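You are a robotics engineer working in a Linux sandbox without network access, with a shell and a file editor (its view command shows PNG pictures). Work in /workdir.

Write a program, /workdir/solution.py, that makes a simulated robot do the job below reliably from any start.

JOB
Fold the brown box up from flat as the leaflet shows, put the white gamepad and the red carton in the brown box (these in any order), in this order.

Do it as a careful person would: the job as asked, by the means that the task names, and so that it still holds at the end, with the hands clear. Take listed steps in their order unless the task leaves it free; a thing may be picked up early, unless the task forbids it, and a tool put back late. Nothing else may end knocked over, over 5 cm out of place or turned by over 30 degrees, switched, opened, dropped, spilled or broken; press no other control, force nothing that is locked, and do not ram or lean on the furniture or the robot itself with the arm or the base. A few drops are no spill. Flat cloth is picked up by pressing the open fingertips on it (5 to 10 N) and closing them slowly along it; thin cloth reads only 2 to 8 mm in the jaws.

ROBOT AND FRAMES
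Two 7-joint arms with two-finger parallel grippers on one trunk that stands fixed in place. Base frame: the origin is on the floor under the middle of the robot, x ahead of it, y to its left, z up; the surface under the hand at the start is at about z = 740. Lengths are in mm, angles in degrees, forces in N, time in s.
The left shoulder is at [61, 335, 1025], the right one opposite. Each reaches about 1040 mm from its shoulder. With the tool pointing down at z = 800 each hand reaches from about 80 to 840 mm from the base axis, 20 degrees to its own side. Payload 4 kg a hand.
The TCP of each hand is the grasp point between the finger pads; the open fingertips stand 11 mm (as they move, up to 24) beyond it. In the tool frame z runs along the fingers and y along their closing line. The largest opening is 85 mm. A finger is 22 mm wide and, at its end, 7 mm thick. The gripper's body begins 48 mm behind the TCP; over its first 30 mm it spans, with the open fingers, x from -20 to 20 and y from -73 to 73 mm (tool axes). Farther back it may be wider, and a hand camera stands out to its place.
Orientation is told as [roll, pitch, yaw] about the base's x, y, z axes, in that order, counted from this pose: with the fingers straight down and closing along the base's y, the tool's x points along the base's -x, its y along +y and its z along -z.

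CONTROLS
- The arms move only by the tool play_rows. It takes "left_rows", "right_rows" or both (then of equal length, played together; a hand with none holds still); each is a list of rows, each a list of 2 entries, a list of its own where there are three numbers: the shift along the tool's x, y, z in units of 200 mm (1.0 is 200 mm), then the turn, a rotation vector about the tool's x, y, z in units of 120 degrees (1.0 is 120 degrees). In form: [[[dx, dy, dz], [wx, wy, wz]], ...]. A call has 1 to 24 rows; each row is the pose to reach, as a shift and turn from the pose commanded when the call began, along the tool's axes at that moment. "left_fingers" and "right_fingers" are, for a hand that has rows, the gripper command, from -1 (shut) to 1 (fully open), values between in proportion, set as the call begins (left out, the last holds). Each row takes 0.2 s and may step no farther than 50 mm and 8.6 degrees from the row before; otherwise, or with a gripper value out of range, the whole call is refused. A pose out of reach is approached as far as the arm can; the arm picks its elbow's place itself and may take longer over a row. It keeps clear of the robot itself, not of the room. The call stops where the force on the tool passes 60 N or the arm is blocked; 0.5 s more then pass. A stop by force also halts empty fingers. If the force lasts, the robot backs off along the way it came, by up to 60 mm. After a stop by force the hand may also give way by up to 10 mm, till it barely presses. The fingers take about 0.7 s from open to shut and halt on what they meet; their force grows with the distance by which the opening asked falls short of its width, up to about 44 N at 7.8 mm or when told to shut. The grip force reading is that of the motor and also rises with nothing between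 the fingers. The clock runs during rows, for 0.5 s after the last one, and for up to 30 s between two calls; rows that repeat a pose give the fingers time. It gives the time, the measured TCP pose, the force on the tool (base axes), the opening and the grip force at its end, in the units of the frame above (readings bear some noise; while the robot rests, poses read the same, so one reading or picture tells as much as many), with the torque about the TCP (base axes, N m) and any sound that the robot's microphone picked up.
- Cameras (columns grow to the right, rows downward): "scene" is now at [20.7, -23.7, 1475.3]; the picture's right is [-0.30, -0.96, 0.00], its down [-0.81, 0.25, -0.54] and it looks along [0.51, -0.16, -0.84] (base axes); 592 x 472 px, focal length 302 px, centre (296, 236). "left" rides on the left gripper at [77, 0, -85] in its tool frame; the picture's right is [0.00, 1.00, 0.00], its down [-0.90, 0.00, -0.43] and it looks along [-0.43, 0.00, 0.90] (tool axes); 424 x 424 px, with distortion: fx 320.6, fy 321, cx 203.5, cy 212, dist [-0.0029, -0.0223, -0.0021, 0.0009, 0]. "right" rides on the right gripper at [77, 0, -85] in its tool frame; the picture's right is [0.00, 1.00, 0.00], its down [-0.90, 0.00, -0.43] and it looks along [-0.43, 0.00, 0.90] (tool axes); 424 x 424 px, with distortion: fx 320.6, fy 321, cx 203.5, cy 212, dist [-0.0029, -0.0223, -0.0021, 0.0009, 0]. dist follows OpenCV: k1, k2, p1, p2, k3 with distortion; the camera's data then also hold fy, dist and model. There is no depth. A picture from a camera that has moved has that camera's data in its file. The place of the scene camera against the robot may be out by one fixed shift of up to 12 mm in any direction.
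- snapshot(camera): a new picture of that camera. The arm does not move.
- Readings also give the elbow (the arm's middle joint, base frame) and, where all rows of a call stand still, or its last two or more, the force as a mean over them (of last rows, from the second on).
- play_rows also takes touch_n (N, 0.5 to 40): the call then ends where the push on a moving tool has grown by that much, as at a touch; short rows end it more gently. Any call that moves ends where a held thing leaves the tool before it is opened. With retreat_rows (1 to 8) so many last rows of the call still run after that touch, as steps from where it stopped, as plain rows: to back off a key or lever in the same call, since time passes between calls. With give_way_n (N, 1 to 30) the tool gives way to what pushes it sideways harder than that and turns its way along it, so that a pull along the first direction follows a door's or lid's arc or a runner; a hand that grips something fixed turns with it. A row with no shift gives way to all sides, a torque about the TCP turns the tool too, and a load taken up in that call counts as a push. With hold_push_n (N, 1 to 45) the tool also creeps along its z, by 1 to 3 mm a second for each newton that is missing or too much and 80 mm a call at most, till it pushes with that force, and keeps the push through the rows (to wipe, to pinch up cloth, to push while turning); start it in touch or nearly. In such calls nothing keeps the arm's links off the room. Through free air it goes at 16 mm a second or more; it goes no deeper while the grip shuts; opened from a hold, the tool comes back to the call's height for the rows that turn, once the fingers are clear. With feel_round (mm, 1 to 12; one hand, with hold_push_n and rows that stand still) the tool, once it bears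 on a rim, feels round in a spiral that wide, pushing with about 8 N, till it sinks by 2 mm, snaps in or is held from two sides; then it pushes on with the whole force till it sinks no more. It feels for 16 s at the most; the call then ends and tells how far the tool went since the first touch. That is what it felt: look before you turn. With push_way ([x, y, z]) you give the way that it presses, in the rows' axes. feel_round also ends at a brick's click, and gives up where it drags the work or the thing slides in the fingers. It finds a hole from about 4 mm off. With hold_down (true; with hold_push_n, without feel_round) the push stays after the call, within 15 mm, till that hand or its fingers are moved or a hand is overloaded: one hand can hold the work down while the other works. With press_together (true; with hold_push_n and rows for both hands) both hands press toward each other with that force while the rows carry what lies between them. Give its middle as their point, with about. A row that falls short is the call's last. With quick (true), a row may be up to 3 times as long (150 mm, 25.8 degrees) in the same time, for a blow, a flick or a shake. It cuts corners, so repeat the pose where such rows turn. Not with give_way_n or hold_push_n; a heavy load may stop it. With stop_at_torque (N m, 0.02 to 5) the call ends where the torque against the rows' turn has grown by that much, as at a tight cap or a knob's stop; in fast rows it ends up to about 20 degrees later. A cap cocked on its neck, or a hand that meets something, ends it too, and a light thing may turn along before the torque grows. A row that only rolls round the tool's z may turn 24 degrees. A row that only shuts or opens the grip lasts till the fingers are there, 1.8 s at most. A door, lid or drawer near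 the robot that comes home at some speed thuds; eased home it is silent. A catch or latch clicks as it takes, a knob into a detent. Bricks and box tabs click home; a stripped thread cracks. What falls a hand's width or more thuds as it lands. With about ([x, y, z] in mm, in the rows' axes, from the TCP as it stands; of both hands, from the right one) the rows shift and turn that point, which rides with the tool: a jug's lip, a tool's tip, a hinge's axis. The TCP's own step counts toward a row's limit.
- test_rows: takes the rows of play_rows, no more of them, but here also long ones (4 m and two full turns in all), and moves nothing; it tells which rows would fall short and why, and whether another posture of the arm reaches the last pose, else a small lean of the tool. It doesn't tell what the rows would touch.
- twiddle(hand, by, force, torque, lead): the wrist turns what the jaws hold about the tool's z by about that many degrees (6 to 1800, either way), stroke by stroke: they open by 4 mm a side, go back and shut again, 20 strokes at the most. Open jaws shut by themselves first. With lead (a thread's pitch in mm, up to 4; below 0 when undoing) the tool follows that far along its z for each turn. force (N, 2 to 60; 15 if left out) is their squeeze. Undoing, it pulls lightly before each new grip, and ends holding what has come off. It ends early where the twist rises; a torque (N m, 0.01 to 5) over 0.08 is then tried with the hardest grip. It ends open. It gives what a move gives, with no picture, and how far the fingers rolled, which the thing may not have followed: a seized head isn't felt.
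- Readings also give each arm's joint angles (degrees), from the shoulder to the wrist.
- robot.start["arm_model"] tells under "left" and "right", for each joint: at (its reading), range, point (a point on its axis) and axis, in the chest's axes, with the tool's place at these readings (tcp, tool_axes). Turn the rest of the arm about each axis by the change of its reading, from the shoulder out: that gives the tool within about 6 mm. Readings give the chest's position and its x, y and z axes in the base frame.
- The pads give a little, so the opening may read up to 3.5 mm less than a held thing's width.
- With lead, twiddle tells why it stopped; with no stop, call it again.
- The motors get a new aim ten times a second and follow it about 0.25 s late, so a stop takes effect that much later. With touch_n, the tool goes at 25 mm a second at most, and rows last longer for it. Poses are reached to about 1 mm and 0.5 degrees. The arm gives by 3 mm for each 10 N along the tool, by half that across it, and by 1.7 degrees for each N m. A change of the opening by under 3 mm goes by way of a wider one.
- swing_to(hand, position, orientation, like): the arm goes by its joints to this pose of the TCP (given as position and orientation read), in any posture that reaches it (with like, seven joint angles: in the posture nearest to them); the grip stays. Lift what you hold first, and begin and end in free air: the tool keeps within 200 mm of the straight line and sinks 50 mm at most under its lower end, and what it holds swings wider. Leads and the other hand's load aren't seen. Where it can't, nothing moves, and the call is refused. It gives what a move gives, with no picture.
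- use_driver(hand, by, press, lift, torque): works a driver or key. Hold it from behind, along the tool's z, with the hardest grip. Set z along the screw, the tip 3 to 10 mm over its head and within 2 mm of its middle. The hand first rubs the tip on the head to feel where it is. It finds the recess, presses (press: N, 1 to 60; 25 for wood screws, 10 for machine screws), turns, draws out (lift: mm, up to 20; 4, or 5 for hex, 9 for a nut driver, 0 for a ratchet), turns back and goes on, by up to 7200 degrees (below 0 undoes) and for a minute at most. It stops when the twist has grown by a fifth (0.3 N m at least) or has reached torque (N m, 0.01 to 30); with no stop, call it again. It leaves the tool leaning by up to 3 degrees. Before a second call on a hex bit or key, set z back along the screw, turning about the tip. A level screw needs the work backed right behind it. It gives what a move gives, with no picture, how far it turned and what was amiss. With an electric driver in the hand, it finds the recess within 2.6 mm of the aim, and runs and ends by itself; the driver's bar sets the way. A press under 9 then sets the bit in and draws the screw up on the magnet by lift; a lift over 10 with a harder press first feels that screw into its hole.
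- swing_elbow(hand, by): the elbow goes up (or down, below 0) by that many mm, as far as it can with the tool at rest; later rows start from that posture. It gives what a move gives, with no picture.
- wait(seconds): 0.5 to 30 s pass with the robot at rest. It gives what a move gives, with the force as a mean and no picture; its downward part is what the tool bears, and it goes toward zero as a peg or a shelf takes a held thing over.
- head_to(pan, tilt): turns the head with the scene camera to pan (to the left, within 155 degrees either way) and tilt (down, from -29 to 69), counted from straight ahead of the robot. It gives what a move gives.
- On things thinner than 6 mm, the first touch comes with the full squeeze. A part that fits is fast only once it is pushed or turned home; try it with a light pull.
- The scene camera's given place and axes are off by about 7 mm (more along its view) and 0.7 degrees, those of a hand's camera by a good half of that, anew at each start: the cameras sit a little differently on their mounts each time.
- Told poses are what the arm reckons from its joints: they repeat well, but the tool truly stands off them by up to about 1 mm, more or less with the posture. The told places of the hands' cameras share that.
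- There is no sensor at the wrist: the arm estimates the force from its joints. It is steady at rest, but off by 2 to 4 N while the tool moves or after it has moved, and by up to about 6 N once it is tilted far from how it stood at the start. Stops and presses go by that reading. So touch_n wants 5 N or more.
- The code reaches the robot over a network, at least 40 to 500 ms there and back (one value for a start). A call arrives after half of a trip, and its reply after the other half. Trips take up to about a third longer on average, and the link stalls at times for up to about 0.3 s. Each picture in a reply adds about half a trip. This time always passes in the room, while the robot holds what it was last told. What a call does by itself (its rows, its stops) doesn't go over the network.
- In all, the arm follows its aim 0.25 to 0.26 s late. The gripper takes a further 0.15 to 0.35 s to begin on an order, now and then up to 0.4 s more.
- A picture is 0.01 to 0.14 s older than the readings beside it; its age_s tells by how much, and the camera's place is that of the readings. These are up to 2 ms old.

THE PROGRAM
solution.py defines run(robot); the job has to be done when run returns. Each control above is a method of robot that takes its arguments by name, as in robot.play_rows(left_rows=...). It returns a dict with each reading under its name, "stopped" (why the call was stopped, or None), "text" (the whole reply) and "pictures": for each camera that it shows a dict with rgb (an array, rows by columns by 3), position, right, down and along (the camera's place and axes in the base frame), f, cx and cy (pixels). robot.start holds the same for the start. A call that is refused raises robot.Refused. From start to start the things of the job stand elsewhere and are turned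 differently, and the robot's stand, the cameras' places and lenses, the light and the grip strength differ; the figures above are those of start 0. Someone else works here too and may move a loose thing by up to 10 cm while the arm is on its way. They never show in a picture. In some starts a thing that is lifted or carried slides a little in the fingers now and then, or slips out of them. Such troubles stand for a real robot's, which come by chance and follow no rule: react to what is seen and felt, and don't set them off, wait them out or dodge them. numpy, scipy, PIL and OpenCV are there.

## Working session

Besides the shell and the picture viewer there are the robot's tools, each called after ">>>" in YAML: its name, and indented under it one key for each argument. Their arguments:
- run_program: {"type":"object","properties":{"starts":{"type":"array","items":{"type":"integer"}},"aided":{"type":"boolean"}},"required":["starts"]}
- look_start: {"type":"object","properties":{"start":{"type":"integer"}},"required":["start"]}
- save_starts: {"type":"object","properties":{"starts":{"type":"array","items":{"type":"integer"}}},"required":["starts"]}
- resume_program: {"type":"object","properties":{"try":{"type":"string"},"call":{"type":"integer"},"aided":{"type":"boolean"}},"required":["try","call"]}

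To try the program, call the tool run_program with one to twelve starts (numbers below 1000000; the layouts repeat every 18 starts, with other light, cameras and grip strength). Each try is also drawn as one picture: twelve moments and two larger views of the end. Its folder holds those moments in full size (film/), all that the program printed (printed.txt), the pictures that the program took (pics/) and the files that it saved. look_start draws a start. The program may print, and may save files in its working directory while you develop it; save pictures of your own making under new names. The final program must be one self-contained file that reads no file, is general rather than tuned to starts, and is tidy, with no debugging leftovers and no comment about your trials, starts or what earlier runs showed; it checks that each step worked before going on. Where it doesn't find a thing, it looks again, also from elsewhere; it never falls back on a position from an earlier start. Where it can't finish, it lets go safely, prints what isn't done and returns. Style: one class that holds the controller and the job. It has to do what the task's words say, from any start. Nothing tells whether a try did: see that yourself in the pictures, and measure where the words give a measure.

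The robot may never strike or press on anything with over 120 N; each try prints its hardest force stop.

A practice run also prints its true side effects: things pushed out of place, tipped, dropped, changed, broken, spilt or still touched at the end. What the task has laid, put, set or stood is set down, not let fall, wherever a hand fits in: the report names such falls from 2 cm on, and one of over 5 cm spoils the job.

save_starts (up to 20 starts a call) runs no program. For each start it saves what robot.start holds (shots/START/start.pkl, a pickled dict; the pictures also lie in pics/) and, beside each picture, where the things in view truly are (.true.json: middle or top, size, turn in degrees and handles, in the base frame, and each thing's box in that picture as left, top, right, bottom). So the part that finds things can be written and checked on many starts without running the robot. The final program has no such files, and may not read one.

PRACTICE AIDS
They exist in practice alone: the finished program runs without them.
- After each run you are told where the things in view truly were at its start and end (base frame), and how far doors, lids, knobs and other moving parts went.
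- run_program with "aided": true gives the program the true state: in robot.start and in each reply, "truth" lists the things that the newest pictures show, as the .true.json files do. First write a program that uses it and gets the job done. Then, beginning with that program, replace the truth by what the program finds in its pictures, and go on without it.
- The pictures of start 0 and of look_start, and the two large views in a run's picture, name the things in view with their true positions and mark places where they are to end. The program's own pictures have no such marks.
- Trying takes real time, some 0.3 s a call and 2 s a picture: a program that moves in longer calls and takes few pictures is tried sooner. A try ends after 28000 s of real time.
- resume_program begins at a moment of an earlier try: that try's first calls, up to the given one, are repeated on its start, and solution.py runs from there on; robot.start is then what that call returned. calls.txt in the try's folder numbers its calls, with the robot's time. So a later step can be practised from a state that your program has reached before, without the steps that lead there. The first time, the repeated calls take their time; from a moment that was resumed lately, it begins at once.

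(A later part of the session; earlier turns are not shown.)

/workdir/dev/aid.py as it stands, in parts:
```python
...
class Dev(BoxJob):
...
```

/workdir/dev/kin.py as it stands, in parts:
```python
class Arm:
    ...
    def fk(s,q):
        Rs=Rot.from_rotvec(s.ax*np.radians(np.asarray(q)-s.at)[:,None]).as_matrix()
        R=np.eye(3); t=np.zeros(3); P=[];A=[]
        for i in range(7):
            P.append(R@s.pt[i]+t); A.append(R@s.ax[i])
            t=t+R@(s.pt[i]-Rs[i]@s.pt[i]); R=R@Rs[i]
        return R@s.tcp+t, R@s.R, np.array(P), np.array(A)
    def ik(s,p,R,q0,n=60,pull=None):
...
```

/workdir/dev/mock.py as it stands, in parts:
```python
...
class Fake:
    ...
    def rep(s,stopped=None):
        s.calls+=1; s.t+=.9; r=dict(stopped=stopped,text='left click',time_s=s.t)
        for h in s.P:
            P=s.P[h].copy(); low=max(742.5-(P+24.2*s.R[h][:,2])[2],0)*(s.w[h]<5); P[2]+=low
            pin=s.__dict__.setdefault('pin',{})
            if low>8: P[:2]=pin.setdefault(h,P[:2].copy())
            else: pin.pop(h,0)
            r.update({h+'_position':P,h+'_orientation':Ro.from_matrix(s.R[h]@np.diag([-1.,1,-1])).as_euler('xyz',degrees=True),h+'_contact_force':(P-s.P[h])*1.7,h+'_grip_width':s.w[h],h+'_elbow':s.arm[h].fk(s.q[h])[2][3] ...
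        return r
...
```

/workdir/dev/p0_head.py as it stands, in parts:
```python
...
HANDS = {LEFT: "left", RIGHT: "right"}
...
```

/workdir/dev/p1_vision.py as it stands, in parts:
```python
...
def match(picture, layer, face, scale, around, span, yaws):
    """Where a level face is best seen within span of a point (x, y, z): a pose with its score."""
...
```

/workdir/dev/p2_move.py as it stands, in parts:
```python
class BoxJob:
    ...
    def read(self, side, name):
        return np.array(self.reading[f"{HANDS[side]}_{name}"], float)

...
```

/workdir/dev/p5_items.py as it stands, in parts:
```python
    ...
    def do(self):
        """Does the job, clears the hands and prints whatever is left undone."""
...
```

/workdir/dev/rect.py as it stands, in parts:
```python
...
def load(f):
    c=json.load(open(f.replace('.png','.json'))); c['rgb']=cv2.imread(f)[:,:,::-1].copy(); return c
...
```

```bash
cd /workdir; cat > /tmp/rec.py <<'E'
import sys,re,difflib,pickle
args=sys.argv[1:]; sys.argv=sys.argv[:1]
exec(open('/workdir/dev/mock.py').read())
def parse(f):
    out=[]
    for l in open(f):
        m=re.match(r'(\d+) (\S+) ([lr]) \[(.*?)\].* q7 (-?\d+) el(-?\d+)',l)
        if m: out.append((m[2]+m[3],np.array(m[4].split(),float),int(m[5]),int(m[6]),'leant' in l,int(m[1])))
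    return out
D={}
for run in args:
    n=int(run.split('start')[1])%18
    r=Fake(n); j=S.Dev(r); r.job=j; calls=[]; cur=[]
    pr=r.play_rows
    def play_rows(**k):
        h='left' if 'left_rows' in k else 'right'; P,R=r.P[h].copy(),r.R[h].copy()
        cur.append([(P+R@np.array(d)*200,R@Ro.from_rotvec(np.array(w)*120,degrees=True).as_matrix()) for d,w in k[h+'_rows']])
        return pr(**k)
    r.play_rows=play_rows
    lg=j.log
    def log(side,tag): calls.append((S.HANDS[side],list(cur))); cur.clear(); lg(side,tag)
    j.log=log
    out=sys.stdout; sys.stdout=open(f'rec{n}.txt','w'); j.do(); sys.stdout.close(); sys.stdout=out
    A=parse(f'rec{n}.txt'); B=parse(f'/workdir/runs/{run}/log.txt'); assert len(A)==len(calls)
    seq=[]; b=0
    for a,c in zip(A,calls):
        while b<len(B) and B[b][0].startswith('settle'): b+=1
        if a[0].startswith('settle'): continue
        if b<len(B) and B[b][0]!=a[0] and B[b][0]==B[b-1][0]: b+=1
        if b<len(B) and B[b][0]==a[0] and np.linalg.norm(B[b][1]-a[1])<15 and not B[b][4]:
            seq.append((c,a[0],B[b][2:4])); b+=1
        elif seq and seq[-1][1]==a[0]: continue
        else: break
    print(run,len(seq),len(A),len(B)); D[run]=(n,seq)
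pickle.dump(D,open('/tmp/rec.pkl','wb'))
E
python3 /tmp/rec.py 029_start22 029_start23 029_start25 029_start27 029_start29 029_start30 029_start31 029_start34
```

```text
029_start22 4 158 302
029_start23 10 157 52
029_start25 10 158 165
029_start27 10 155 240
029_start29 10 155 364
029_start30 10 157 178
029_start31 4 155 185
029_start34 10 157 236
```

```bash
cd /workdir; paste <(grep -v "^ \|^STEP" /tmp/mock/rec7.txt | cut -c1-60 | head -24) <(grep -v "^ \|^STEP" runs/029_start25/log.txt | cut -c1-60| head -24) | column -t -s$'\t'
```

```text
bash: column: command not found
```

```bash
cd /workdir; paste <(grep -v "^ \|^STEP" /tmp/mock/rec7.txt | cut -c1-50 | head -24) <(grep -v "^ \|^STEP" runs/029_start25/log.txt | cut -c1-50| head -24)
```

```text
18 travel:find_blank l [  0. 150. 230.] e0.0 F[0. 	20 travel:find_blank l [  0.  149.9 230. ] e0.1 F[
22 travel:find_blank l [-35. 110. 220.] e0.0 F[0. 	24 travel:find_blank l [-35.3 110.  220.3] e0.4 F[
25 travel:find_blank r [   0. -150.  230.] e0.0 F[	28 travel:find_blank r [  -0.1 -149.8  230.1] e0.2
29 travel:find_blank r [ -35. -110.  220.] e0.0 F[	32 travel:find_blank r [ -35.2 -109.8  219.6] e0.5
32 travel:press r [ 35. -20.  13.] e0.0 F[0. 0. 0.	37 travel:press r [ 35.2 -20.2  12.9] e0.3 F[ 1.8 
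34 press r [ 35.  -20.    2.5] e15.5 F[ 0.   0.  2	40 press r [ 35.5 -19.8   2.7] e15.8 F[-7.2 -7.3 2
36 press r [ 35.  -20.    2.5] e24.9 F[ 5. -0. 42.	41 press r [ 35.6 -19.9   2.8] e26.1 F[ 1.8 -0.  3
37 press r [ 35.  -20.    2.5] e24.9 F[ 5. -0. 42.	43 press r [ 35.6 -19.9   2.8] e26.1 F[ 2.1  0.1 3
41 travel:meet_edge l [-126.   50.   12.] e0.0 F[0	47 travel:meet_edge l [-126.5   50.    12.4] e0.6 
43 meet_edge l [-126.    50.     2.5] e0.0 F[ 0.  	49 meet_edge l [-126.4   49.9    2.7] e0.0 F[-1.1 
45 meet_edge l [-126.    50.     2.5] e20.1 F[34. 	52 meet_edge l [-145.6   50.4    1.1] e0.6 F[-1.  
47 meet_edge l [-126.    50.     2.5] e0.0 F[11.9 	54 meet_edge l [-139.9   50.5    0.7] e0.0 F[-1.5 
50 bend_wall l [-153.    50.     2.5] e7.8 F[ 0.  	57 bend_wall l [-145.3   49.4    6.3] e0.9 F[-1.9 
53 bend_wall l [-40.8  67.   11. ] e12.5 F[0. 0. 0	60 bend_wall l [-35.8  65.1  30.8] e9.9 F[-9.2  1.
67 bend_wall l [-116.4   50.    27. ] e12.5 F[0. 0	74 bend_wall l [-108.9   49.9   37.4] e0.5 F[-0.8 
70 travel:survey l [-42.  110.  209.7] e12.5 F[0. 	77 travel:survey l [-35.8 110.2 220.9] e1.2 F[ 1.5
71 settle:travel l [-35. 110. 220.] e0.0 F[0. 0. 0	80 let_go r [ 35.5 -21.2  13.5] e1.3 F[ 0.5 -0.3 -
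73 let_go r [ 35.2 -20.2  14.5] e0.0 F[0. 0. 0.] w	84 travel:withdraw r [ -34.8 -109.6  218.7] e1.4 F
77 travel:withdraw r [ -35. -110.  220.] e0.0 F[0.	88 travel:press l [-33.3  19.9  13.6] e1.8 F[ 1.5 
80 travel:press l [-35.  20.  13.] e0.0 F[0. 0. 0.	91 press l [-33.3  19.    3. ] e16.1 F[-7.6  4.2 2
82 press l [-35.   20.    2.5] e15.5 F[ 0.   0.  2	92 press l [-33.2  19.    2.8] e25.0 F[-7.8  5.1 3
84 press l [-35.   20.    2.5] e24.9 F[-5. -0. 42.	93 press l [-33.1  19.    2.8] e28.0 F[-5.5  2.3 3
85 press l [-35.   20.    2.5] e24.9 F[-5. -0. 42.	95 press l [-33.1  19.    2.8] e28.0 F[-5.8  2.2 3
87 travel:survey r [ -35. -110.  220.] e0.0 F[0. 0	98 travel:survey r [ -35.  -109.8  219.5] e0.5 F[ 
```

```bash
cd /workdir; sed -i 's/if low>8: P/if low>10: P/' dev/mock.py; sed -i 's/<15 and not/<26 and not/' /tmp/rec.py; python3 /tmp/rec.py 029_start22 029_start23 029_start25 029_start27 029_start29 029_start30 029_start31 029_start34
```

```text
029_start22 4 158 302
029_start23 28 157 52
029_start25 28 158 165
029_start27 16 155 240
029_start29 16 155 364
029_start30 28 157 178
029_start31 4 155 185
029_start34 28 157 236
```

```bash
cd /workdir; python3 - <<'E'
s=open('/tmp/rec.py').read()
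i=s.index("    seq=[]; b=0"); j=s.index("    print(run,len(seq)")
s=s[:i]+'''    key=lambda X:[x[0]+str(np.sign(np.round(x[1][:2]/50))) for x in X]
    M={}
    for a,b,k in difflib.SequenceMatcher(None,key(A),key(B),autojunk=False).get_matching_blocks():
        for d in range(k):
            if np.linalg.norm(A[a+d][1]-B[b+d][1])<26 and not B[b+d][4]: M[a+d]=B[b+d][2:4]
    seq=[(c,a[0],M.get(k)) for k,(a,c) in enumerate(zip(A,calls))][:{5:34,7:170,12:120}.get(n,60)]
'''+s[j:].replace("len(seq),","sum(x[2] is not None for x in seq),")
open('/tmp/rec.py','w').write(s)
E
python3 /tmp/rec.py 029_start23 029_start25 029_start30 029_start31 029_start34
cat > /tmp/fitik.py <<'E'
import pickle,math,numpy as np,sys
from scipy.spatial.transform import Rotation as Rot
from multiprocessing import Pool
exec(open('/workdir/dev/kin.py').read())
D=pickle.load(open('/tmp/rec.pkl','rb'))
ST={n:pickle.load(open(f'/workdir/shots/{n}/start.pkl','rb')) for n,_ in D.values()}
def step(arm,q,p,R,par):
    k,pw,mode=par
    mid=arm.range.mean(1); half=np.ptp(arm.range,axis=1)/2
    for it in range(4):
        p1,R1,P,A=arm.fk(q)
        e=np.r_[(p-p1)/300,Rot.from_matrix(R@R1.T).as_rotvec()]
        J=np.vstack([np.cross(A,p1-P).T/300,A.T]); Ji=J.T@np.linalg.inv(J@J.T+1e-4*np.eye(6))
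        d=Ji@e
        if it<2:
            u=(q-mid)/half
            g=-np.sign(u)*abs(u)**pw if mode==0 else -np.radians(q-mid) if mode==1 else -np.radians(q-arm.at)
            d+=(np.eye(7)-Ji@J)@g*k
        q=np.clip(q+np.degrees(d),arm.range[:,0],arm.range[:,1])
    return q
def sim(par,show=None):
    E=[]
    for run,(n,seq) in D.items():
        arm={h:Arm(ST[n],h) for h in('left','right')}
        q={h:arm[h].ik(np.array([450,s*220,740+284.2]),np.diag([1.,-1,-1]),[15,15,0,95,0,70,-15])[0] for h,s in(('left',1),('right',-1))}
        for (h,cs),tag,t in seq:
            for rows in cs:
                for p,R in rows: q[h]=step(arm[h],q[h],p,R,par)
            if t is not None:
                el=arm[h].fk(q[h])[2][3][1]; E.append((q[h][6]-t[0],el-t[1]))
                if show==n: print(tag,t,round(q[h][6]),round(el),q[h].round())
    return par,np.sqrt(np.mean(np.square(E),0)).round(1)
if __name__=='__main__':
    P=[(0,1,0)]+[(k,pw,0) for pw in(1,3) for k in(.02,.05,.15,.4,1)]+[(k,1,m) for m in(1,2) for k in(.01,.03,.1,.3)]
    with Pool(8) as p:
        for r in p.imap(sim,P): print(r)
E
nproc; time python3 /tmp/fitik.py
```

```text
029_start23 28 157 52
029_start25 146 158 165
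029_start30 104 157 178
029_start31 44 155 185
029_start34 53 157 236
2
((0, 1, 0), array([23.4, 64.1]))
((0.02, 1, 0), array([20.7, 62.1]))
((0.05, 1, 0), array([19.9, 62.2]))
((0.15, 1, 0), array([19. , 62.1]))
((0.4, 1, 0), array([18.6, 62. ]))
((1, 1, 0), array([18.4, 61.8]))
((0.02, 3, 0), array([21.5, 64.2]))
((0.05, 3, 0), array([20.8, 63.9]))
((0.15, 3, 0), array([18.4, 59.1]))
((0.4, 3, 0), array([16.1, 52.5]))
((1, 3, 0), array([15.4, 50. ]))
((0.01, 1, 1), array([20.2, 61.4]))
((0.03, 1, 1), array([19. , 60.8]))
((0.1, 1, 1), array([18.3, 60.6]))
((0.3, 1, 1), array([18.1, 60.4]))
((0.01, 1, 2), array([27.5, 93.2]))
((0.03, 1, 2), array([29.1, 94.2]))
((0.1, 1, 2), array([ 45.6, 105.7]))
((0.3, 1, 2), array([ 46.4, 106.9]))
real	0m24.824s
user	0m48.347s
sys	0m0.191s
```

```bash
cd /workdir; cat > /tmp/post.py <<'E'
exec(open('/tmp/fitik.py').read().split("if __name__")[0])
np.set_printoptions(suppress=True,linewidth=200)
def solve(arm,q,p,R,q7):
    for it in range(40):
        p1,R1,P,A=arm.fk(q)
        e=np.r_[(p-p1)/300,Rot.from_matrix(R@R1.T).as_rotvec(),math.radians(q7-q[6])]
        J=np.vstack([np.cross(A,p1-P).T/300,A.T,np.eye(7)[6]])
        d=J.T@np.linalg.solve(J@J.T+1e-4*np.eye(7),e); d*=min(1,.2/max(abs(d).max(),1e-9)); q=q+np.degrees(d)
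    return q
def swivel(P):
    a=P[5]-P[1]; a/=np.linalg.norm(a); u=np.array([0,0,1.])-a*a[2]; u/=np.linalg.norm(u); e=P[3]-P[1]
    return math.degrees(math.atan2(e@np.cross(u,a),e@u))
run=sys.argv[1]; n,seq=D[run]
arm={h:Arm(ST[n],h) for h in('left','right')}
q={h:arm[h].ik(np.array([450,s*220,740+284.2]),np.diag([1.,-1,-1]),[15,15,0,95,0,70,-15])[0] for h,s in(('left',1),('right',-1))}
last=None
for (h,cs),tag,t in seq:
    for rows in cs:
        for p,R in rows: q[h]=step(arm[h],q[h],p,R,(0,1,0))
    if t is not None:
        s0=swivel(arm[h].fk(q[h])[2]); q[h]=solve(arm[h],q[h],p,R,t[0]); P=arm[h].fk(q[h])[2]
        if h=='right' and (tag!=last): print(tag,t,round(P[3][1]),'sw minnorm',round(s0),'real',round(swivel(P)),q[h].round(),'wrist',P[5].round())
        last=tag
E
python3 /tmp/post.py 029_start25 | head -70
```

```text
travel:find_blankr (-81, -211) -212 sw minnorm 7 real 18 [ 37.  29.  35.  82. -17.  74. -81.] wrist [ 530. -200. 1304.]
travel:pressr (9, -258) -259 sw minnorm -1 real -2 [ 14.  49.  -2.  92. -33.  38.   9.] wrist [ 559. -194. 1062.]
pressr (11, -261) -259 sw minnorm -3 real -3 [ 13.  51.  -3.  92. -34.  35.  11.] wrist [ 559. -194. 1036.]
let_gor (9, -259) -258 sw minnorm -2 real -2 [ 14.  48.  -2.  92. -33.  38.   9.] wrist [ 559. -194. 1064.]
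travel:withdrawr (-35, -265) -270 sw minnorm 5 real 4 [ 43.  13.  17. 109.   9.  42. -35.] wrist [ 376. -152. 1274.]
travel:surveyr (-35, -265) -270 sw minnorm 4 real 4 [ 43.  13.  17. 109.   9.  42. -35.] wrist [ 376. -152. 1274.]
travel:meet_edger (136, -299) -301 sw minnorm -24 real -37 [  5.  66. -40.  59.  39.  67. 136.] wrist [ 654. -102. 1086.]
meet_edger (136, -299) -298 sw minnorm -37 real -36 [  6.  67. -38.  60.  39.  65. 136.] wrist [ 654. -102. 1068.]
bend_wallr (140, -289) -282 sw minnorm -34 real -30 [  8.  66. -32.  58.  32.  65. 140.] wrist [ 660. -103. 1069.]
travel:surveyr (-22, -223) -223 sw minnorm 2 real 14 [ 70.  15.  50. 112.  -5.  39. -22.] wrist [ 363. -152. 1263.]
travel:fold_earr (134, -382) -384 sw minnorm -5 real -43 [ -7.  63. -49.  71.  47.  66. 134.] wrist [ 634. -179. 1100.]
fold_earr (122, -345) -346 sw minnorm -41 real -41 [ -1.  59. -48.  81.  47.  61. 122.] wrist [ 568. -114. 1100.]
travel:surveyr (-34, -259) -267 sw minnorm -4 real 5 [ 45.  13.  19. 109.   8.  42. -34.] wrist [ 376. -153. 1274.]
travel:fold_earr (-14, -204) -210 sw minnorm 5 real 6 [ 32.  34.  11. 117. -12.  30. -14.] wrist [ 416. -171. 1100.]
fold_earr (-18, -166) -173 sw minnorm 7 real 8 [ 35.  42.  13.  99. -13.  41. -18.] wrist [ 487. -111. 1100.]
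travel:surveyr (-35, -260) -269 sw minnorm 5 real 4 [ 43.  13.  17. 109.   9.  42. -35.] wrist [ 377. -153. 1274.]
travel:pressr (-78, -163) -172 sw minnorm 12 real 14 [ 32.  46.  21.  97. -42.  42. -78.] wrist [ 525. -164. 1078.]
pressr (-76, -165) -171 sw minnorm 13 real 13 [ 31.  49.  18.  97. -44.  39. -76.] wrist [ 525. -164. 1052.]
let_gor (-79, -164) -176 sw minnorm 13 real 13 [ 32.  46.  19.  97. -41.  42. -79.] wrist [ 525. -164. 1080.]
travel:pressr (-88, -122) -128 sw minnorm 15 real 16 [ 40.  49.  22.  90. -41.  45. -88.] wrist [ 528.  -88. 1078.]
pressr (-88, -121) -133 sw minnorm 15 real 13 [ 38.  51.  18.  90. -40.  41. -88.] wrist [ 528.  -88. 1052.]
let_gor (-89, -123) -132 sw minnorm 15 real 15 [ 39.  49.  21.  90. -40.  44. -89.] wrist [ 528.  -88. 1080.]
travel:pressr (-79, -165) -174 sw minnorm 13 real 13 [ 32.  46.  20.  97. -41.  42. -79.] wrist [ 524. -162. 1078.]
pressr (-79, -164) -181 sw minnorm 12 real 10 [ 29.  48.  15.  97. -40.  38. -79.] wrist [ 524. -162. 1052.]
let_gor (-80, -165) -178 sw minnorm 12 real 12 [ 31.  45.  18.  97. -40.  42. -80.] wrist [ 524. -162. 1080.]
travel:withdrawr (-36, -260) -272 sw minnorm 4 real 4 [ 41.  13.  15. 108.  10.  42. -36.] wrist [ 376. -151. 1274.]
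travel:surveyr (-37, -260) -275 sw minnorm 4 real 3 [ 39.  13.  12. 108.  11.  42. -37.] wrist [ 376. -151. 1274.]
travel:meet_edger (-1, -241) -250 sw minnorm 4 real 6 [ 19.  38.  11. 113. -14.  30.  -1.] wrist [ 463. -246. 1086.]
meet_edger (-1, -241) -250 sw minnorm 6 real 5 [ 18.  40.  10. 114. -14.  28.  -1.] wrist [ 463. -246. 1068.]
raise_endr (-10, -237) -244 sw minnorm 6 real 5 [ 24.  31.  11. 113.  -9.  37. -10.] wrist [ 448. -212. 1131.]
travel:stand_endr (4, -265) -264 sw minnorm 8 real 9 [ 16.  38.  15. 102. -14.  42.   4.] wrist [ 521. -279. 1123.]
stand_endr (-11, -209) -212 sw minnorm 9 real 10 [ 30.  35.  17.  92. -12.  54. -11.] wrist [ 525. -166. 1181.]
pinchr (-12, -183) -183 sw minnorm 10 real 10 [ 33.  41.  17.  93. -15.  48. -12.] wrist [ 526. -136. 1129.]
travel:surveyr (-32, -257) -262 sw minnorm 6 real 6 [ 48.  13.  23. 109.   6.  42. -32.] wrist [ 376. -154. 1274.]
travel:lock_endr (-11, -196) -194 sw minnorm 10 real 10 [ 32.  39.  17.  93. -14.  50. -11.] wrist [ 526. -150. 1149.]
lock_endr (-12, -196) -198 sw minnorm 10 real 10 [ 31.  39.  16.  93. -13.  50. -12.] wrist [ 526. -150. 1149.]
travel:surveyr (-31, -257) -258 sw minnorm 6 real 7 [ 50.  13.  26. 109.   5.  42. -31.] wrist [ 376. -154. 1274.]
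travel:surveyr (-42, -193) -195 sw minnorm 10 real 10 [ 60.  22.  26.  97.   4.  48. -42.] wrist [ 380.  -43. 1274.]
travel:pickr (-22, -276) -275 sw minnorm 15 real 14 [ 21.  24.  34. 109. -13.  51. -22.] wrist [ 458. -360. 1215.]
lowerr (-14, -280) -283 sw minnorm 14 real 13 [ 11.  39.  23. 116. -23.  28. -14.] wrist [ 458. -360. 1075.]
pickr (-14, -280) -283 sw minnorm 13 real 13 [ 11.  39.  23. 116. -23.  28. -14.] wrist [ 458. -360. 1075.]
carryr (-104, -72) -72 sw minnorm 31 real 30 [  55.   49.   41.   76.  -30.   67. -104.] wrist [ 530.  -11. 1167.]
lowerr (-101, -50) -50 sw minnorm 30 real 30 [  53.   57.   37.   80.  -35.   56. -101.] wrist [ 530.  -11. 1073.]
releaser (-101, -50) -50 sw minnorm 30 real 30 [  53.   57.   37.   80.  -35.   56. -101.] wrist [ 530.  -11. 1073.]
travel:surveyr (-40, -183) -189 sw minnorm 13 real 12 [ 63.  22.  30.  97.   2.  48. -40.] wrist [ 380.  -43. 1274.]
travel:pickr (-20, -264) -231 sw minnorm 30 real 30 [ 22.  41.  45.  83. -27.  67. -20.] wrist [ 584. -359. 1222.]
lowerr (-21, -255) -261 sw minnorm 21 real 21 [ 13.  50.  28.  90. -25.  46. -21.] wrist [ 585. -359. 1082.]
pickr (-21, -255) -261 sw minnorm 21 real 21 [ 13.  50.  28.  90. -25.  46. -21.] wrist [ 585. -359. 1082.]
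carryr (-91, -96) -97 sw minnorm 30 real 32 [ 52.  45.  47.  88. -32.  63. -91.] wrist [ 527. -103. 1175.]
lowerr (-87, -79) -78 sw minnorm 31 real 31 [ 50.  53.  41.  92. -38.  52. -87.] wrist [ 527. -103. 1081.]
releaser (-87, -79) -78 sw minnorm 31 real 31 [ 50.  53.  41.  92. -38.  52. -87.] wrist [ 527. -103. 1081.]
travel:surveyr (-38, -175) -182 sw minnorm 14 real 14 [ 66.  23.  33.  97.  -0.  48. -38.] wrist [ 380.  -43. 1274.]
travel:parkr (6, -284) -285 sw minnorm 10 real 10 [34. 12. 39. 96. -8. 75.  6.] wrist [ 440. -310. 1354.]
```

```bash
cd /workdir; grep -B1 -A1 swing_elbow runs/029_start{22,31,34}/calls.txt | head -40; for s in 31 22 34; do echo == $s; grep -n "ITEM\|pick\|glances\|lower\|carry\|STEP put" runs/029_start$s/log.txt | sed 's/F9[01] N.*\] \[/[/' | cut -c1-150 | head -32; done
```

```text
runs/029_start34/calls.txt-246 626.2 s play_rows
runs/029_start34/calls.txt:247 627.9 s swing_elbow
runs/029_start34/calls.txt-248 628.3 s snapshot
--
runs/029_start34/calls.txt-256 648.9 s play_rows
runs/029_start34/calls.txt:257 650.7 s swing_elbow
runs/029_start34/calls.txt-258 651.2 s snapshot
--
runs/029_start34/calls.txt-281 697.0 s play_rows
runs/029_start34/calls.txt:282 698.6 s swing_elbow
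runs/029_start34/calls.txt-283 699.0 s snapshot
--
runs/029_start34/calls.txt-292 723.0 s play_rows
runs/029_start34/calls.txt:293 725.3 s swing_elbow
runs/029_start34/calls.txt-294 725.8 s snapshot
== 31
180:  ITEM 29 white gamepad [ 523.7 -336.4  210. ] s0.83 ([533.0, -343.0, 752.0], -149.0, 0)
181:434 travel:pick r [ -74.7 -364.3  141.4] e0.5 F[-0.7  1.9  1.9] w85.3 q7 38 el-308 [2.5 1.4 0.7]
182:  ITEM 30 white gamepad [ 532.5 -341.7  210. ] s0.77 ([533.0, -343.0, 752.0], -149.0, 0)
183:436 travel:pick r [ -71.6 -373.6   71.2] e0.6 F[-1.1  1.3  2.1] w76.5 q7 38 el-305 [2.5 1.4 0.7]
184:440 lower r [ -70.9 -374.     1.1] e0.8 F[-0.4  0.8  1.5] w76.5 q7 40 el-304 [2.5 1.4 0.7]
185:442 pick r [ -71.  -374.     1.2] e0.7 F[-0.6  0.7  1.9] w52.4 q7 40 el-304 [2.5 1.4 0.7]
186:447 carry r [ 1.1 22.7 93.9] e1.4 F[-2.1  1.3  0.4] w52.4 q7 -80 el-108 [2.5 1.4 0.7]
187:452 lower r [ 0.8 22.8  4.4] e0.0 F[-0.1  0.2  2. ] w52.4 q7 -72 el-65 [2.5 1.4 0.7]
192:STEP put_in ('white gamepad', 0) True t458
193:  ITEM 33 red carton [ 281.2 -317.5   37. ] s0.97 ([288.0, -321.0, 755.0], -147.0, 0)
194:464 travel:pick r [-253.5 -197.7  149.6] e1.2 F[-0.9  0.6  1.3] w85.3 q7 -46 el-285 [2.4 1.4 0.7]
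195:  ITEM 34 red carton [ 285.5 -321.2   32.1] s0.89 ([288.0, -321.0, 755.0], -147.0, 0)
196:468 travel:pick r [-251.5 -203.   142.3] e0.0 F[-1.   0.8  0.4] w85.3 q7 81 el-429 [2.4 1.4 0.7] !the right upper arm leant on something, up to 16
197:470 lower r [-251.8 -209.8  126.6] e0.0 F[-1.   1.8  1. ] w85.3 q7 80 el-422 [2.4 1.4 0.7] !the right upper arm leant on something, up to 64 N !st
198:474 lower r [-249.3 -214.6   99.9] e0.0 F[-1.4  0.8  1.8] w85.3 q7 79 el-420 [2.4 1.4 0.7] !the right upper arm leant on something, up to 66 N !st
199:477 lower r [-247.3 -214.5   56.8] e0.0 F[-2.   1.6  1.6] w85.3 q7 78 el-421 [2.4 1.4 0.7] !the right upper arm leant on something, up to 63 N !st
202:STEP put_in ('red carton', 0) False t481
203:  ITEM 36 red carton [ 281.1 -317.6   36.1] s0.99 ([288.0, -321.0, 755.0], -147.0, 0)
204:487 travel:pick r [-253.8 -198.3  148.9] e0.5 F[-0.7  1.8  1. ] w85.3 q7 -57 el-331 [2.5 1.3 0.7]
205:  ITEM 37 red carton [ 285.4 -321.3   32.1] s0.90 ([288.0, -321.0, 755.0], -147.0, 0)
206:491 travel:pick r [-249.6 -202.2  147.1] e0.0 F[-1.2  0.9  1.3] w85.3 q7 34 el-420 [2.5 1.3 0.7] !the right upper arm leant on something, up to 69
207:494 lower r [-250.1 -208.4  130.7] e0.0 F[-0.3  1.2  1.3] w85.3 q7 40 el-419 [2.5 1.3 0.7] !the right upper arm leant on something, up to 64 N !st
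208:497 lower r [-249.5 -213.4  112.5] e0.0 F[-2.3  0.8  2.3] w85.3 q7 46 el-420 [2.5 1.3 0.7] !the right upper arm leant on something, up to 68 N !st
209:500 lower r [-247.2 -217.4   90.6] e0.0 F[-1.5  0.9  1. ] w85.3 q7 53 el-420 [2.5 1.3 0.7] !the right upper arm leant on something, up to 71 N !st
212:STEP put_in ('red carton', 1) False t503
213:  ITEM 39 red carton [ 281.1 -317.6   35.9] s0.98 ([288.0, -321.0, 755.0], -147.0, 0)
214:509 travel:pick r [-253.9 -197.7  149.1] e1.0 F[-1.7  0.8  0.6] w85.3 q7 -57 el-334 [2.4 1.5 0.7]
215:  ITEM 40 red carton [ 285.5 -321.7   32.1] s0.87 ([288.0, -321.0, 755.0], -147.0, 0)
216:512 travel:pick r [-250.6 -203.6  148.6] e0.0 F[-1.7  0.8  1.2] w85.3 q7 23 el-422 [2.4 1.5 0.7] !the right upper arm leant on something, up to 83
217:515 lower r [-251.2 -209.   134.9] e0.0 F[-1.6  1.8  0.7] w85.3 q7 29 el-419 [2.4 1.5 0.7] !the right upper arm leant on something, up to 62 N !st
218:518 lower r [-250.3 -214.5  118.8] e0.0 F[-1.2  1.4  1.2] w85.3 q7 36 el-420 [2.4 1.5 0.7] !the right upper arm leant on something, up to 65 N !st
219:520 lower r [-249.3 -217.7  102.2] e0.0 F[-0.9  1.1  1.5] w85.3 q7 44 el-420 [2.4 1.5 0.7] !the right upper arm leant on something, up to 64 N !st
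== 22
235:519 travel:glances r [-153.5 -344.8  290.9] e2.4 F[-0.7  0.3 -0.7] w85.1 q7 -4 el-333 [1.3 3.9 0.2]
236:525 travel:glances r [  24.6 -320.   291.4] e2.5 F[-1.8  1.  -0.8] w85.1 q7 22 el-203 [1.3 3.9 0.2]
237:  ITEM 38 white gamepad [ 722.4 -364.7   55. ] s0.90 ([726.0, -367.0, 752.0], 55.0, 0)
238:529 travel:pick r [ 134.5 -360.2  143.4] e2.6 F[-0.7 -0.2 -0.8] w85.1 q7 70 el-267 [1.3 3.9 0.2]
239:  ITEM 39 white gamepad [ 724.5 -365.2   55. ] s0.82 ([726.0, -367.0, 752.0], 55.0, 0)
240:532 travel:pick r [ 136.2 -360.    73.8] e3.0 F[ 0.1 -0.4  0. ] w76.2 q7 71 el-260 [1.3 3.9 0.2]
242:537 lower r [ 138.6 -360.3   10.2] e0.0 F[-1.6  0.2  0.4] w76.2 q7 72 el-259 [1.3 3.9 0.2]
245:STEP put_in ('white gamepad', 0) False t541
246:  ITEM 41 white gamepad [ 683.7 -392.2   45. ] s0.70 ([672.0, -393.0, 752.0], 46.0, 0)
247:548 travel:pick r [ 100.7 -392.3  141.3] e0.8 F[-0.8 -0.1 -0.1] w85.1 q7 66 el-265 [1.3 3.6 0.2]
248:  ITEM 42 white gamepad [ 671.8 -392.6   46. ] s0.83 ([672.0, -393.0, 752.0], 46.0, 0)
249:551 travel:pick r [  89.2 -394.1   70.9] e0.9 F[-0.9 -0.3 -0.7] w76.2 q7 69 el-256 [1.3 3.6 0.2]
250:555 lower r [  89.6 -394.     1. ] e0.7 F[-0.7 -0.5 -0.7] w76.2 q7 71 el-254 [1.3 3.6 0.2]
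251:556 pick r [  89.6 -393.9    1.3] e0.7 F[-1.2 -0.8  0. ] w52.5 q7 71 el-254 [1.3 3.6 0.2]
252:562 carry r [-1.7 23.7 93.8] e1.7 F[-0.4 -0.5 -2.1] w52.5 q7 57 el-85 [1.3 3.6 0.2]
253:567 lower r [-0.4 23.3  4.4] e0.0 F[-0.4 -0.4 -0.2] w52.5 q7 59 el-70 [1.3 3.6 0.2]
259:STEP put_in ('white gamepad', 1) True t575
260:  ITEM 46 red carton [ 571.5 -402.2   49.5] s0.64 ([562.0, -404.0, 755.0], -145.0, 0)
261:581 travel:pick r [  -5.3 -472.   147.9] e2.1 F[-0.5  0.2 -0.6] w85.1 q7 -5 el-210 [ -0.1 -30.    0.4]
262:  ITEM 47 red carton [ 561.7 -404.7   35.1] s0.80 ([562.0, -404.0, 755.0], -145.0, 0)
263:584 travel:pick r [ -14.9 -475.4   78.1] e1.9 F[-0.6 -0.6 -1.1] w85.1 q7 -13 el-196 [ -0.1 -30.    0.4]
264:587 lower r [ -15.8 -475.9    7.4] e1.6 F[-1.4  1.1 -0.5] w85.1 q7 -9 el-197 [ -0.1 -30.    0.4]
265:589 pick r [ -15.5 -475.7    8.1] e1.4 F[-1.7  0.5  0.2] w60.3 q7 -9 el-197 [ -0.1 -30.    0.4]
266:596 carry r [ -0.2  65.3 101.1] e0.3 F[-1.1  0.  -1.6] w60.3 q7 -131 el-58 [ -0.1 -30.    0.4]
267:598 lower r [-1. 66. 81.] e0.0 F[-1.1 -0.7  0.5] w60.3 q7 -128 el-47 [ -0.1 -30.    0.4]
268:599 lower r [-1.  65.  80.8] e0.0 F[-1.3 -1.1 -0.6] w60.3 q7 -128 el-47 [ -0.1 -30.    0.4]
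269:605 carry r [ -16.8 -475.1   98. ] e1.1 F[ 0.  -0.1 -1.6] w60.3 q7 -16 el-203 [ -0.1 -30.    0.4]
273:619 carry r [  0.9  63.2 101.3] e1.2 F[ 0.1  0.1 -0.9] w60.3 q7 -130 el-53 [ -0.6 -37.6   0.3]
274:621 lower r [ 0.7 63.  80.9] e0.0 F[-1.7 -0.1  0.3] w60.3 q7 -128 el-44 [ -0.6 -37.6   0.3]
275:622 lower r [ 0.5 62.6 80.9] e0.0 F[-2.   0.4  0.5] w60.3 q7 -128 el-44 [ -0.5 -38.6   0.3]
276:629 carry r [ -18.1 -482.7   99.4] e1.0 F[-0.8 -0.3 -2.4] w60.3 q7 -17 el-207 [ -0.5 -38.6   0.3]
280:642 carry r [  0.5  62.9 101.1] e1.2 F[-0.7 -0.3 -1.8] w60.3 q7 -132 el-58 [  0.2 -39.9   0.2]
== 34
246:621 travel:glances r [  53.6 -202.1  290.2] e0.4 F[-0.6 -1.  -0.2] w85.1 q7 -11 el-374 [-0.1 34.1 -0.4]
247:  ITEM 37 white gamepad [ 443.4 -352.   339. ] s0.91 ([443.0, -351.0, 752.0], -21.0, 0)
248:626 travel:pick r [  66.4 -229.2  197.5] e0.0 F[-0.2 -0.9  0.8] w85.1 q7 -37 el-419 [-0.1 34.1 -0.4] !the right upper arm leant on something, up t
249:  ITEM 38 white gamepad [ 443.4 -352.   339. ] s0.83 ([443.0, -351.0, 752.0], -21.0, 0)
250:632 travel:pick r [  70.  -240.1   71.6] e0.8 F[0.9 0.2 0.9] w76.0 q7 -48 el-429 [-0.1 34.1 -0.4] !the right upper arm leant on something, up to 1
251:635 lower r [  76.3 -237.6   46.2] e0.0 F[-0.7 -0.   0.7] w76.0 q7 -52 el-418 [-0.1 34.1 -0.4] !the right upper arm leant on something, up to 59 N
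252:638 lower r [  80.8 -232.1   42.4] e0.0 F[-0.2 -0.6  1. ] w76.0 q7 -58 el-420 [-0.1 34.1 -0.4] !the right upper arm leant on something, up to 81 N
255:STEP put_in ('white gamepad', 0) False t642
256:  ITEM 40 white gamepad [ 459.9 -350.5  339. ] s0.86 ([443.0, -351.0, 752.0], -21.0, 0)
257:649 travel:pick r [  24.  -119.9  180.3] e0.0 F[ 0.7 -0.1 -0.5] w85.1 q7 -80 el-424 [-0.7 34.7 -0.4] !the right upper arm leant on something, up t
258:  ITEM 41 white gamepad [ 444.1 -350.   339. ] s0.89 ([443.0, -351.0, 752.0], -21.0, 0)
259:655 travel:pick r [  61.5 -217.7  147.4] e0.0 F[-0.   0.4 -0.1] w76.0 q7 -47 el-418 [-0.7 34.7 -0.4] !the right upper arm leant on something, up t
260:661 lower r [  73.8 -228.6   56.9] e0.0 F[-0.2  0.  -0.8] w76.0 q7 -55 el-419 [-0.7 34.7 -0.4] !the right upper arm leant on something, up to 66 N
261:665 lower r [  77.5 -231.7   23.7] e0.0 F[ 0.1 -1.1  0.6] w76.0 q7 -58 el-419 [-0.7 34.7 -0.4] !the right upper arm leant on something, up to 67 N
262:668 lower r [  78.8 -225.2   22.7] e0.0 F[ 0.3  0.1 -0.3] w76.0 q7 -62 el-420 [-0.7 34.7 -0.4] !the right upper arm leant on something, up to 71 N
274:STEP put_in ('white gamepad', 1) False t690
275:  ITEM 48 white gamepad [ 459.9 -350.5  339. ] s0.86 ([443.0, -351.0, 752.0], -21.0, 0)
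276:697 travel:pick r [ -6.9 -53.1 197.5] e0.0 F[ 0.2 -1.1  1. ] w85.1 q7 -110 el-428 [-0.4 34.2 -0.4] !the right upper arm leant on something, up to 
277:  ITEM 49 white gamepad [ 444.1 -346.9  343. ] s0.68 ([443.0, -351.0, 752.0], -21.0, 0)
278:702 travel:pick r [  2.1 -75.6 190.8] e0.0 F[1.  0.2 0.2] w76.0 q7 -98 el-427 [-0.4 34.2 -0.4] !the right upper arm leant on something, up to 46 N
279:706 lower r [  6.4 -90.2 170.5] e0.0 F[-0.2 -0.6  0.9] w76.0 q7 -95 el-427 [-0.4 34.2 -0.4] !the right upper arm leant on something, up to 70 N !s
280:709 lower r [  13.3 -104.8  152.8] e0.0 F[0.1 0.3 0.2] w76.0 q7 -92 el-426 [-0.4 34.2 -0.4] !the right upper arm leant on something, up to 67 N !s
281:713 lower r [  21.  -119.4  136.1] e0.0 F[-1.6 -0.  -0.1] w76.0 q7 -89 el-424 [-0.4 34.2 -0.4] !the right upper arm leant on something, up to 78 N
284:STEP put_in ('white gamepad', 2) False t715
285:  ITEM 51 white gamepad [ 459.9 -350.5  339. ] s0.86 ([443.0, -351.0, 752.0], -21.0, 0)
286:723 travel:pick r [  21.9 -109.8  182.4] e0.0 F[-0.3  0.6  0.5] w85.1 q7 -82 el-426 [-0.7 36.7 -0.4] !the right upper arm leant on something, up t
287:  ITEM 52 white gamepad [ 444.1 -350.   339. ] s0.90 ([443.0, -351.0, 752.0], -21.0, 0)
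288:729 travel:pick r [  68.8 -230.8  142. ] e0.0 F[-1.1  0.2  0.4] w76.0 q7 -46 el-429 [-0.7 36.7 -0.4] !the right upper arm leant on something, up t
289:732 lower r [  73.8 -231.1  116.4] e0.0 F[-2.2 -0.1  0. ] w76.0 q7 -48 el-420 [-0.7 36.7 -0.4] !the right upper arm leant on something, up to 65 N
290:738 lower r [  77.9 -229.1   43.4] e0.0 F[-1.   0.2 -0.4] w76.0 q7 -57 el-419 [-0.7 36.7 -0.4] !the right upper arm leant on something, up to 72 N
291:741 lower r [  78.5 -229.6   23.2] e0.0 F[-0.4 -0.6 -0.7] w76.0 q7 -59 el-419 [-0.7 36.7 -0.4] !the right upper arm leant on something, up to 63 N
```

```bash
cd /workdir; python3 - <<'E'
import json,glob,numpy as np
for n in range(18):
    T={}
    for f in glob.glob(f'shots/{n}/pics/*.true.json'):
        d=json.load(open(f)); T.update({t['name']:t for t in (d if isinstance(d,list) else d['things'])})
    if n==0: print({k:(v.get('size')) for k,v in T.items() if 'brown' not in k})
    print(n,{k[:10]:[round(c) for c in v['centre'][:2]]+[round(v['yaw'])] for k,v in T.items() if 'centre' in v and ('brown' not in k or k=='brown box')})
E
```

```text
{'white gamepad': [125.0, 52.0, 24.0], 'red carton': [60.0, 34.0, 31.0], 'red tube cap': [25.0, 25.0, 20.0]}
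0 {'brown box': [477, -23, 73], 'white game': [464, -344, 137], 'red carton': [598, -240, -177], 'red tube c': [405, 291, 90]}
1 {'brown box': [516, -27, 129], 'white game': [463, -399, 66], 'red carton': [578, -341, -172], 'red tube c': [455, 291, 90]}
2 {'brown box': [434, -15, -87], 'white game': [491, -409, -12], 'red carton': [642, -335, -66]}
3 {'brown box': [515, 51, 62], 'white game': [471, -350, 3], 'red carton': [589, -245, -131], 'red tube c': [405, 291, 90]}
4 {'brown box': [626, 17, 81], 'white game': [726, -367, 55], 'red carton': [562, -404, -145], 'red tube c': [605, 291, 90], 'swab tube': [605, 354, -90]}
5 {'brown box': [398, -155, 75], 'white game': [537, -368, -12], 'red carton': [562, -180, -9]}
6 {'brown box': [513, -55, -94], 'white game': [534, -390, -77], 'red carton': [372, -284, 61], 'red tube c': [405, 291, 90]}
7 {'brown box': [529, -48, 88], 'white game': [458, -380, 139], 'red carton': [585, -379, 45], 'red tube c': [405, 291, 90]}
8 {'brown box': [415, 9, -83], 'white game': [442, -353, -59], 'red carton': [546, -376, -76]}
9 {'brown box': [637, -93, 107], 'white game': [572, -384, -7], 'red carton': [711, -429, -27], 'red tube c': [505, 241, 90], 'swab tube': [505, 304, -90]}
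10 {'brown box': [415, -93, -98], 'white game': [368, -397, 67], 'red carton': [564, -289, -141], 'red tube c': [305, 241, 90]}
11 {'brown box': [614, -88, -100], 'white game': [493, -481, 165], 'red carton': [623, -443, -127], 'pocket spr': [455, 443, -90], 'dusting br': [455, 380, -90], 'blue spray': [455, 317, 90], 'swab tube': [455, 254, -90], 'black tray': [620, 325, -90], 'red tube c': [455, 191, 90]}
12 {'brown box': [480, 6, 142], 'white game': [447, -415, -28], 'red carton': [468, -309, -79], 'red tube c': [405, 291, 90], 'swab tube': [405, 354, -90]}
13 {'brown box': [355, -5, -54], 'white game': [533, -343, -149], 'red carton': [288, -321, -147]}
14 {'brown box': [576, 48, 71], 'white game': [655, -265, 9], 'red carton': [656, -376, 15], 'red tube c': [505, 291, 90], 'swab tube': [505, 354, -90]}
15 {'brown box': [576, -56, -129], 'white game': [632, -408, -125], 'red carton': [702, -245, 85], 'red tube c': [455, 241, 90], 'swab tube': [455, 304, -90]}
16 {'brown box': [459, -66, -108], 'white game': [443, -351, -21], 'red carton': [596, -336, 15], 'card box l': [797, -87, -104]}
17 {'brown box': [460, -36, 101], 'white game': [474, -370, -162], 'red carton': [639, -196, -37], 'red tube c': [405, 291, 90]}
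```

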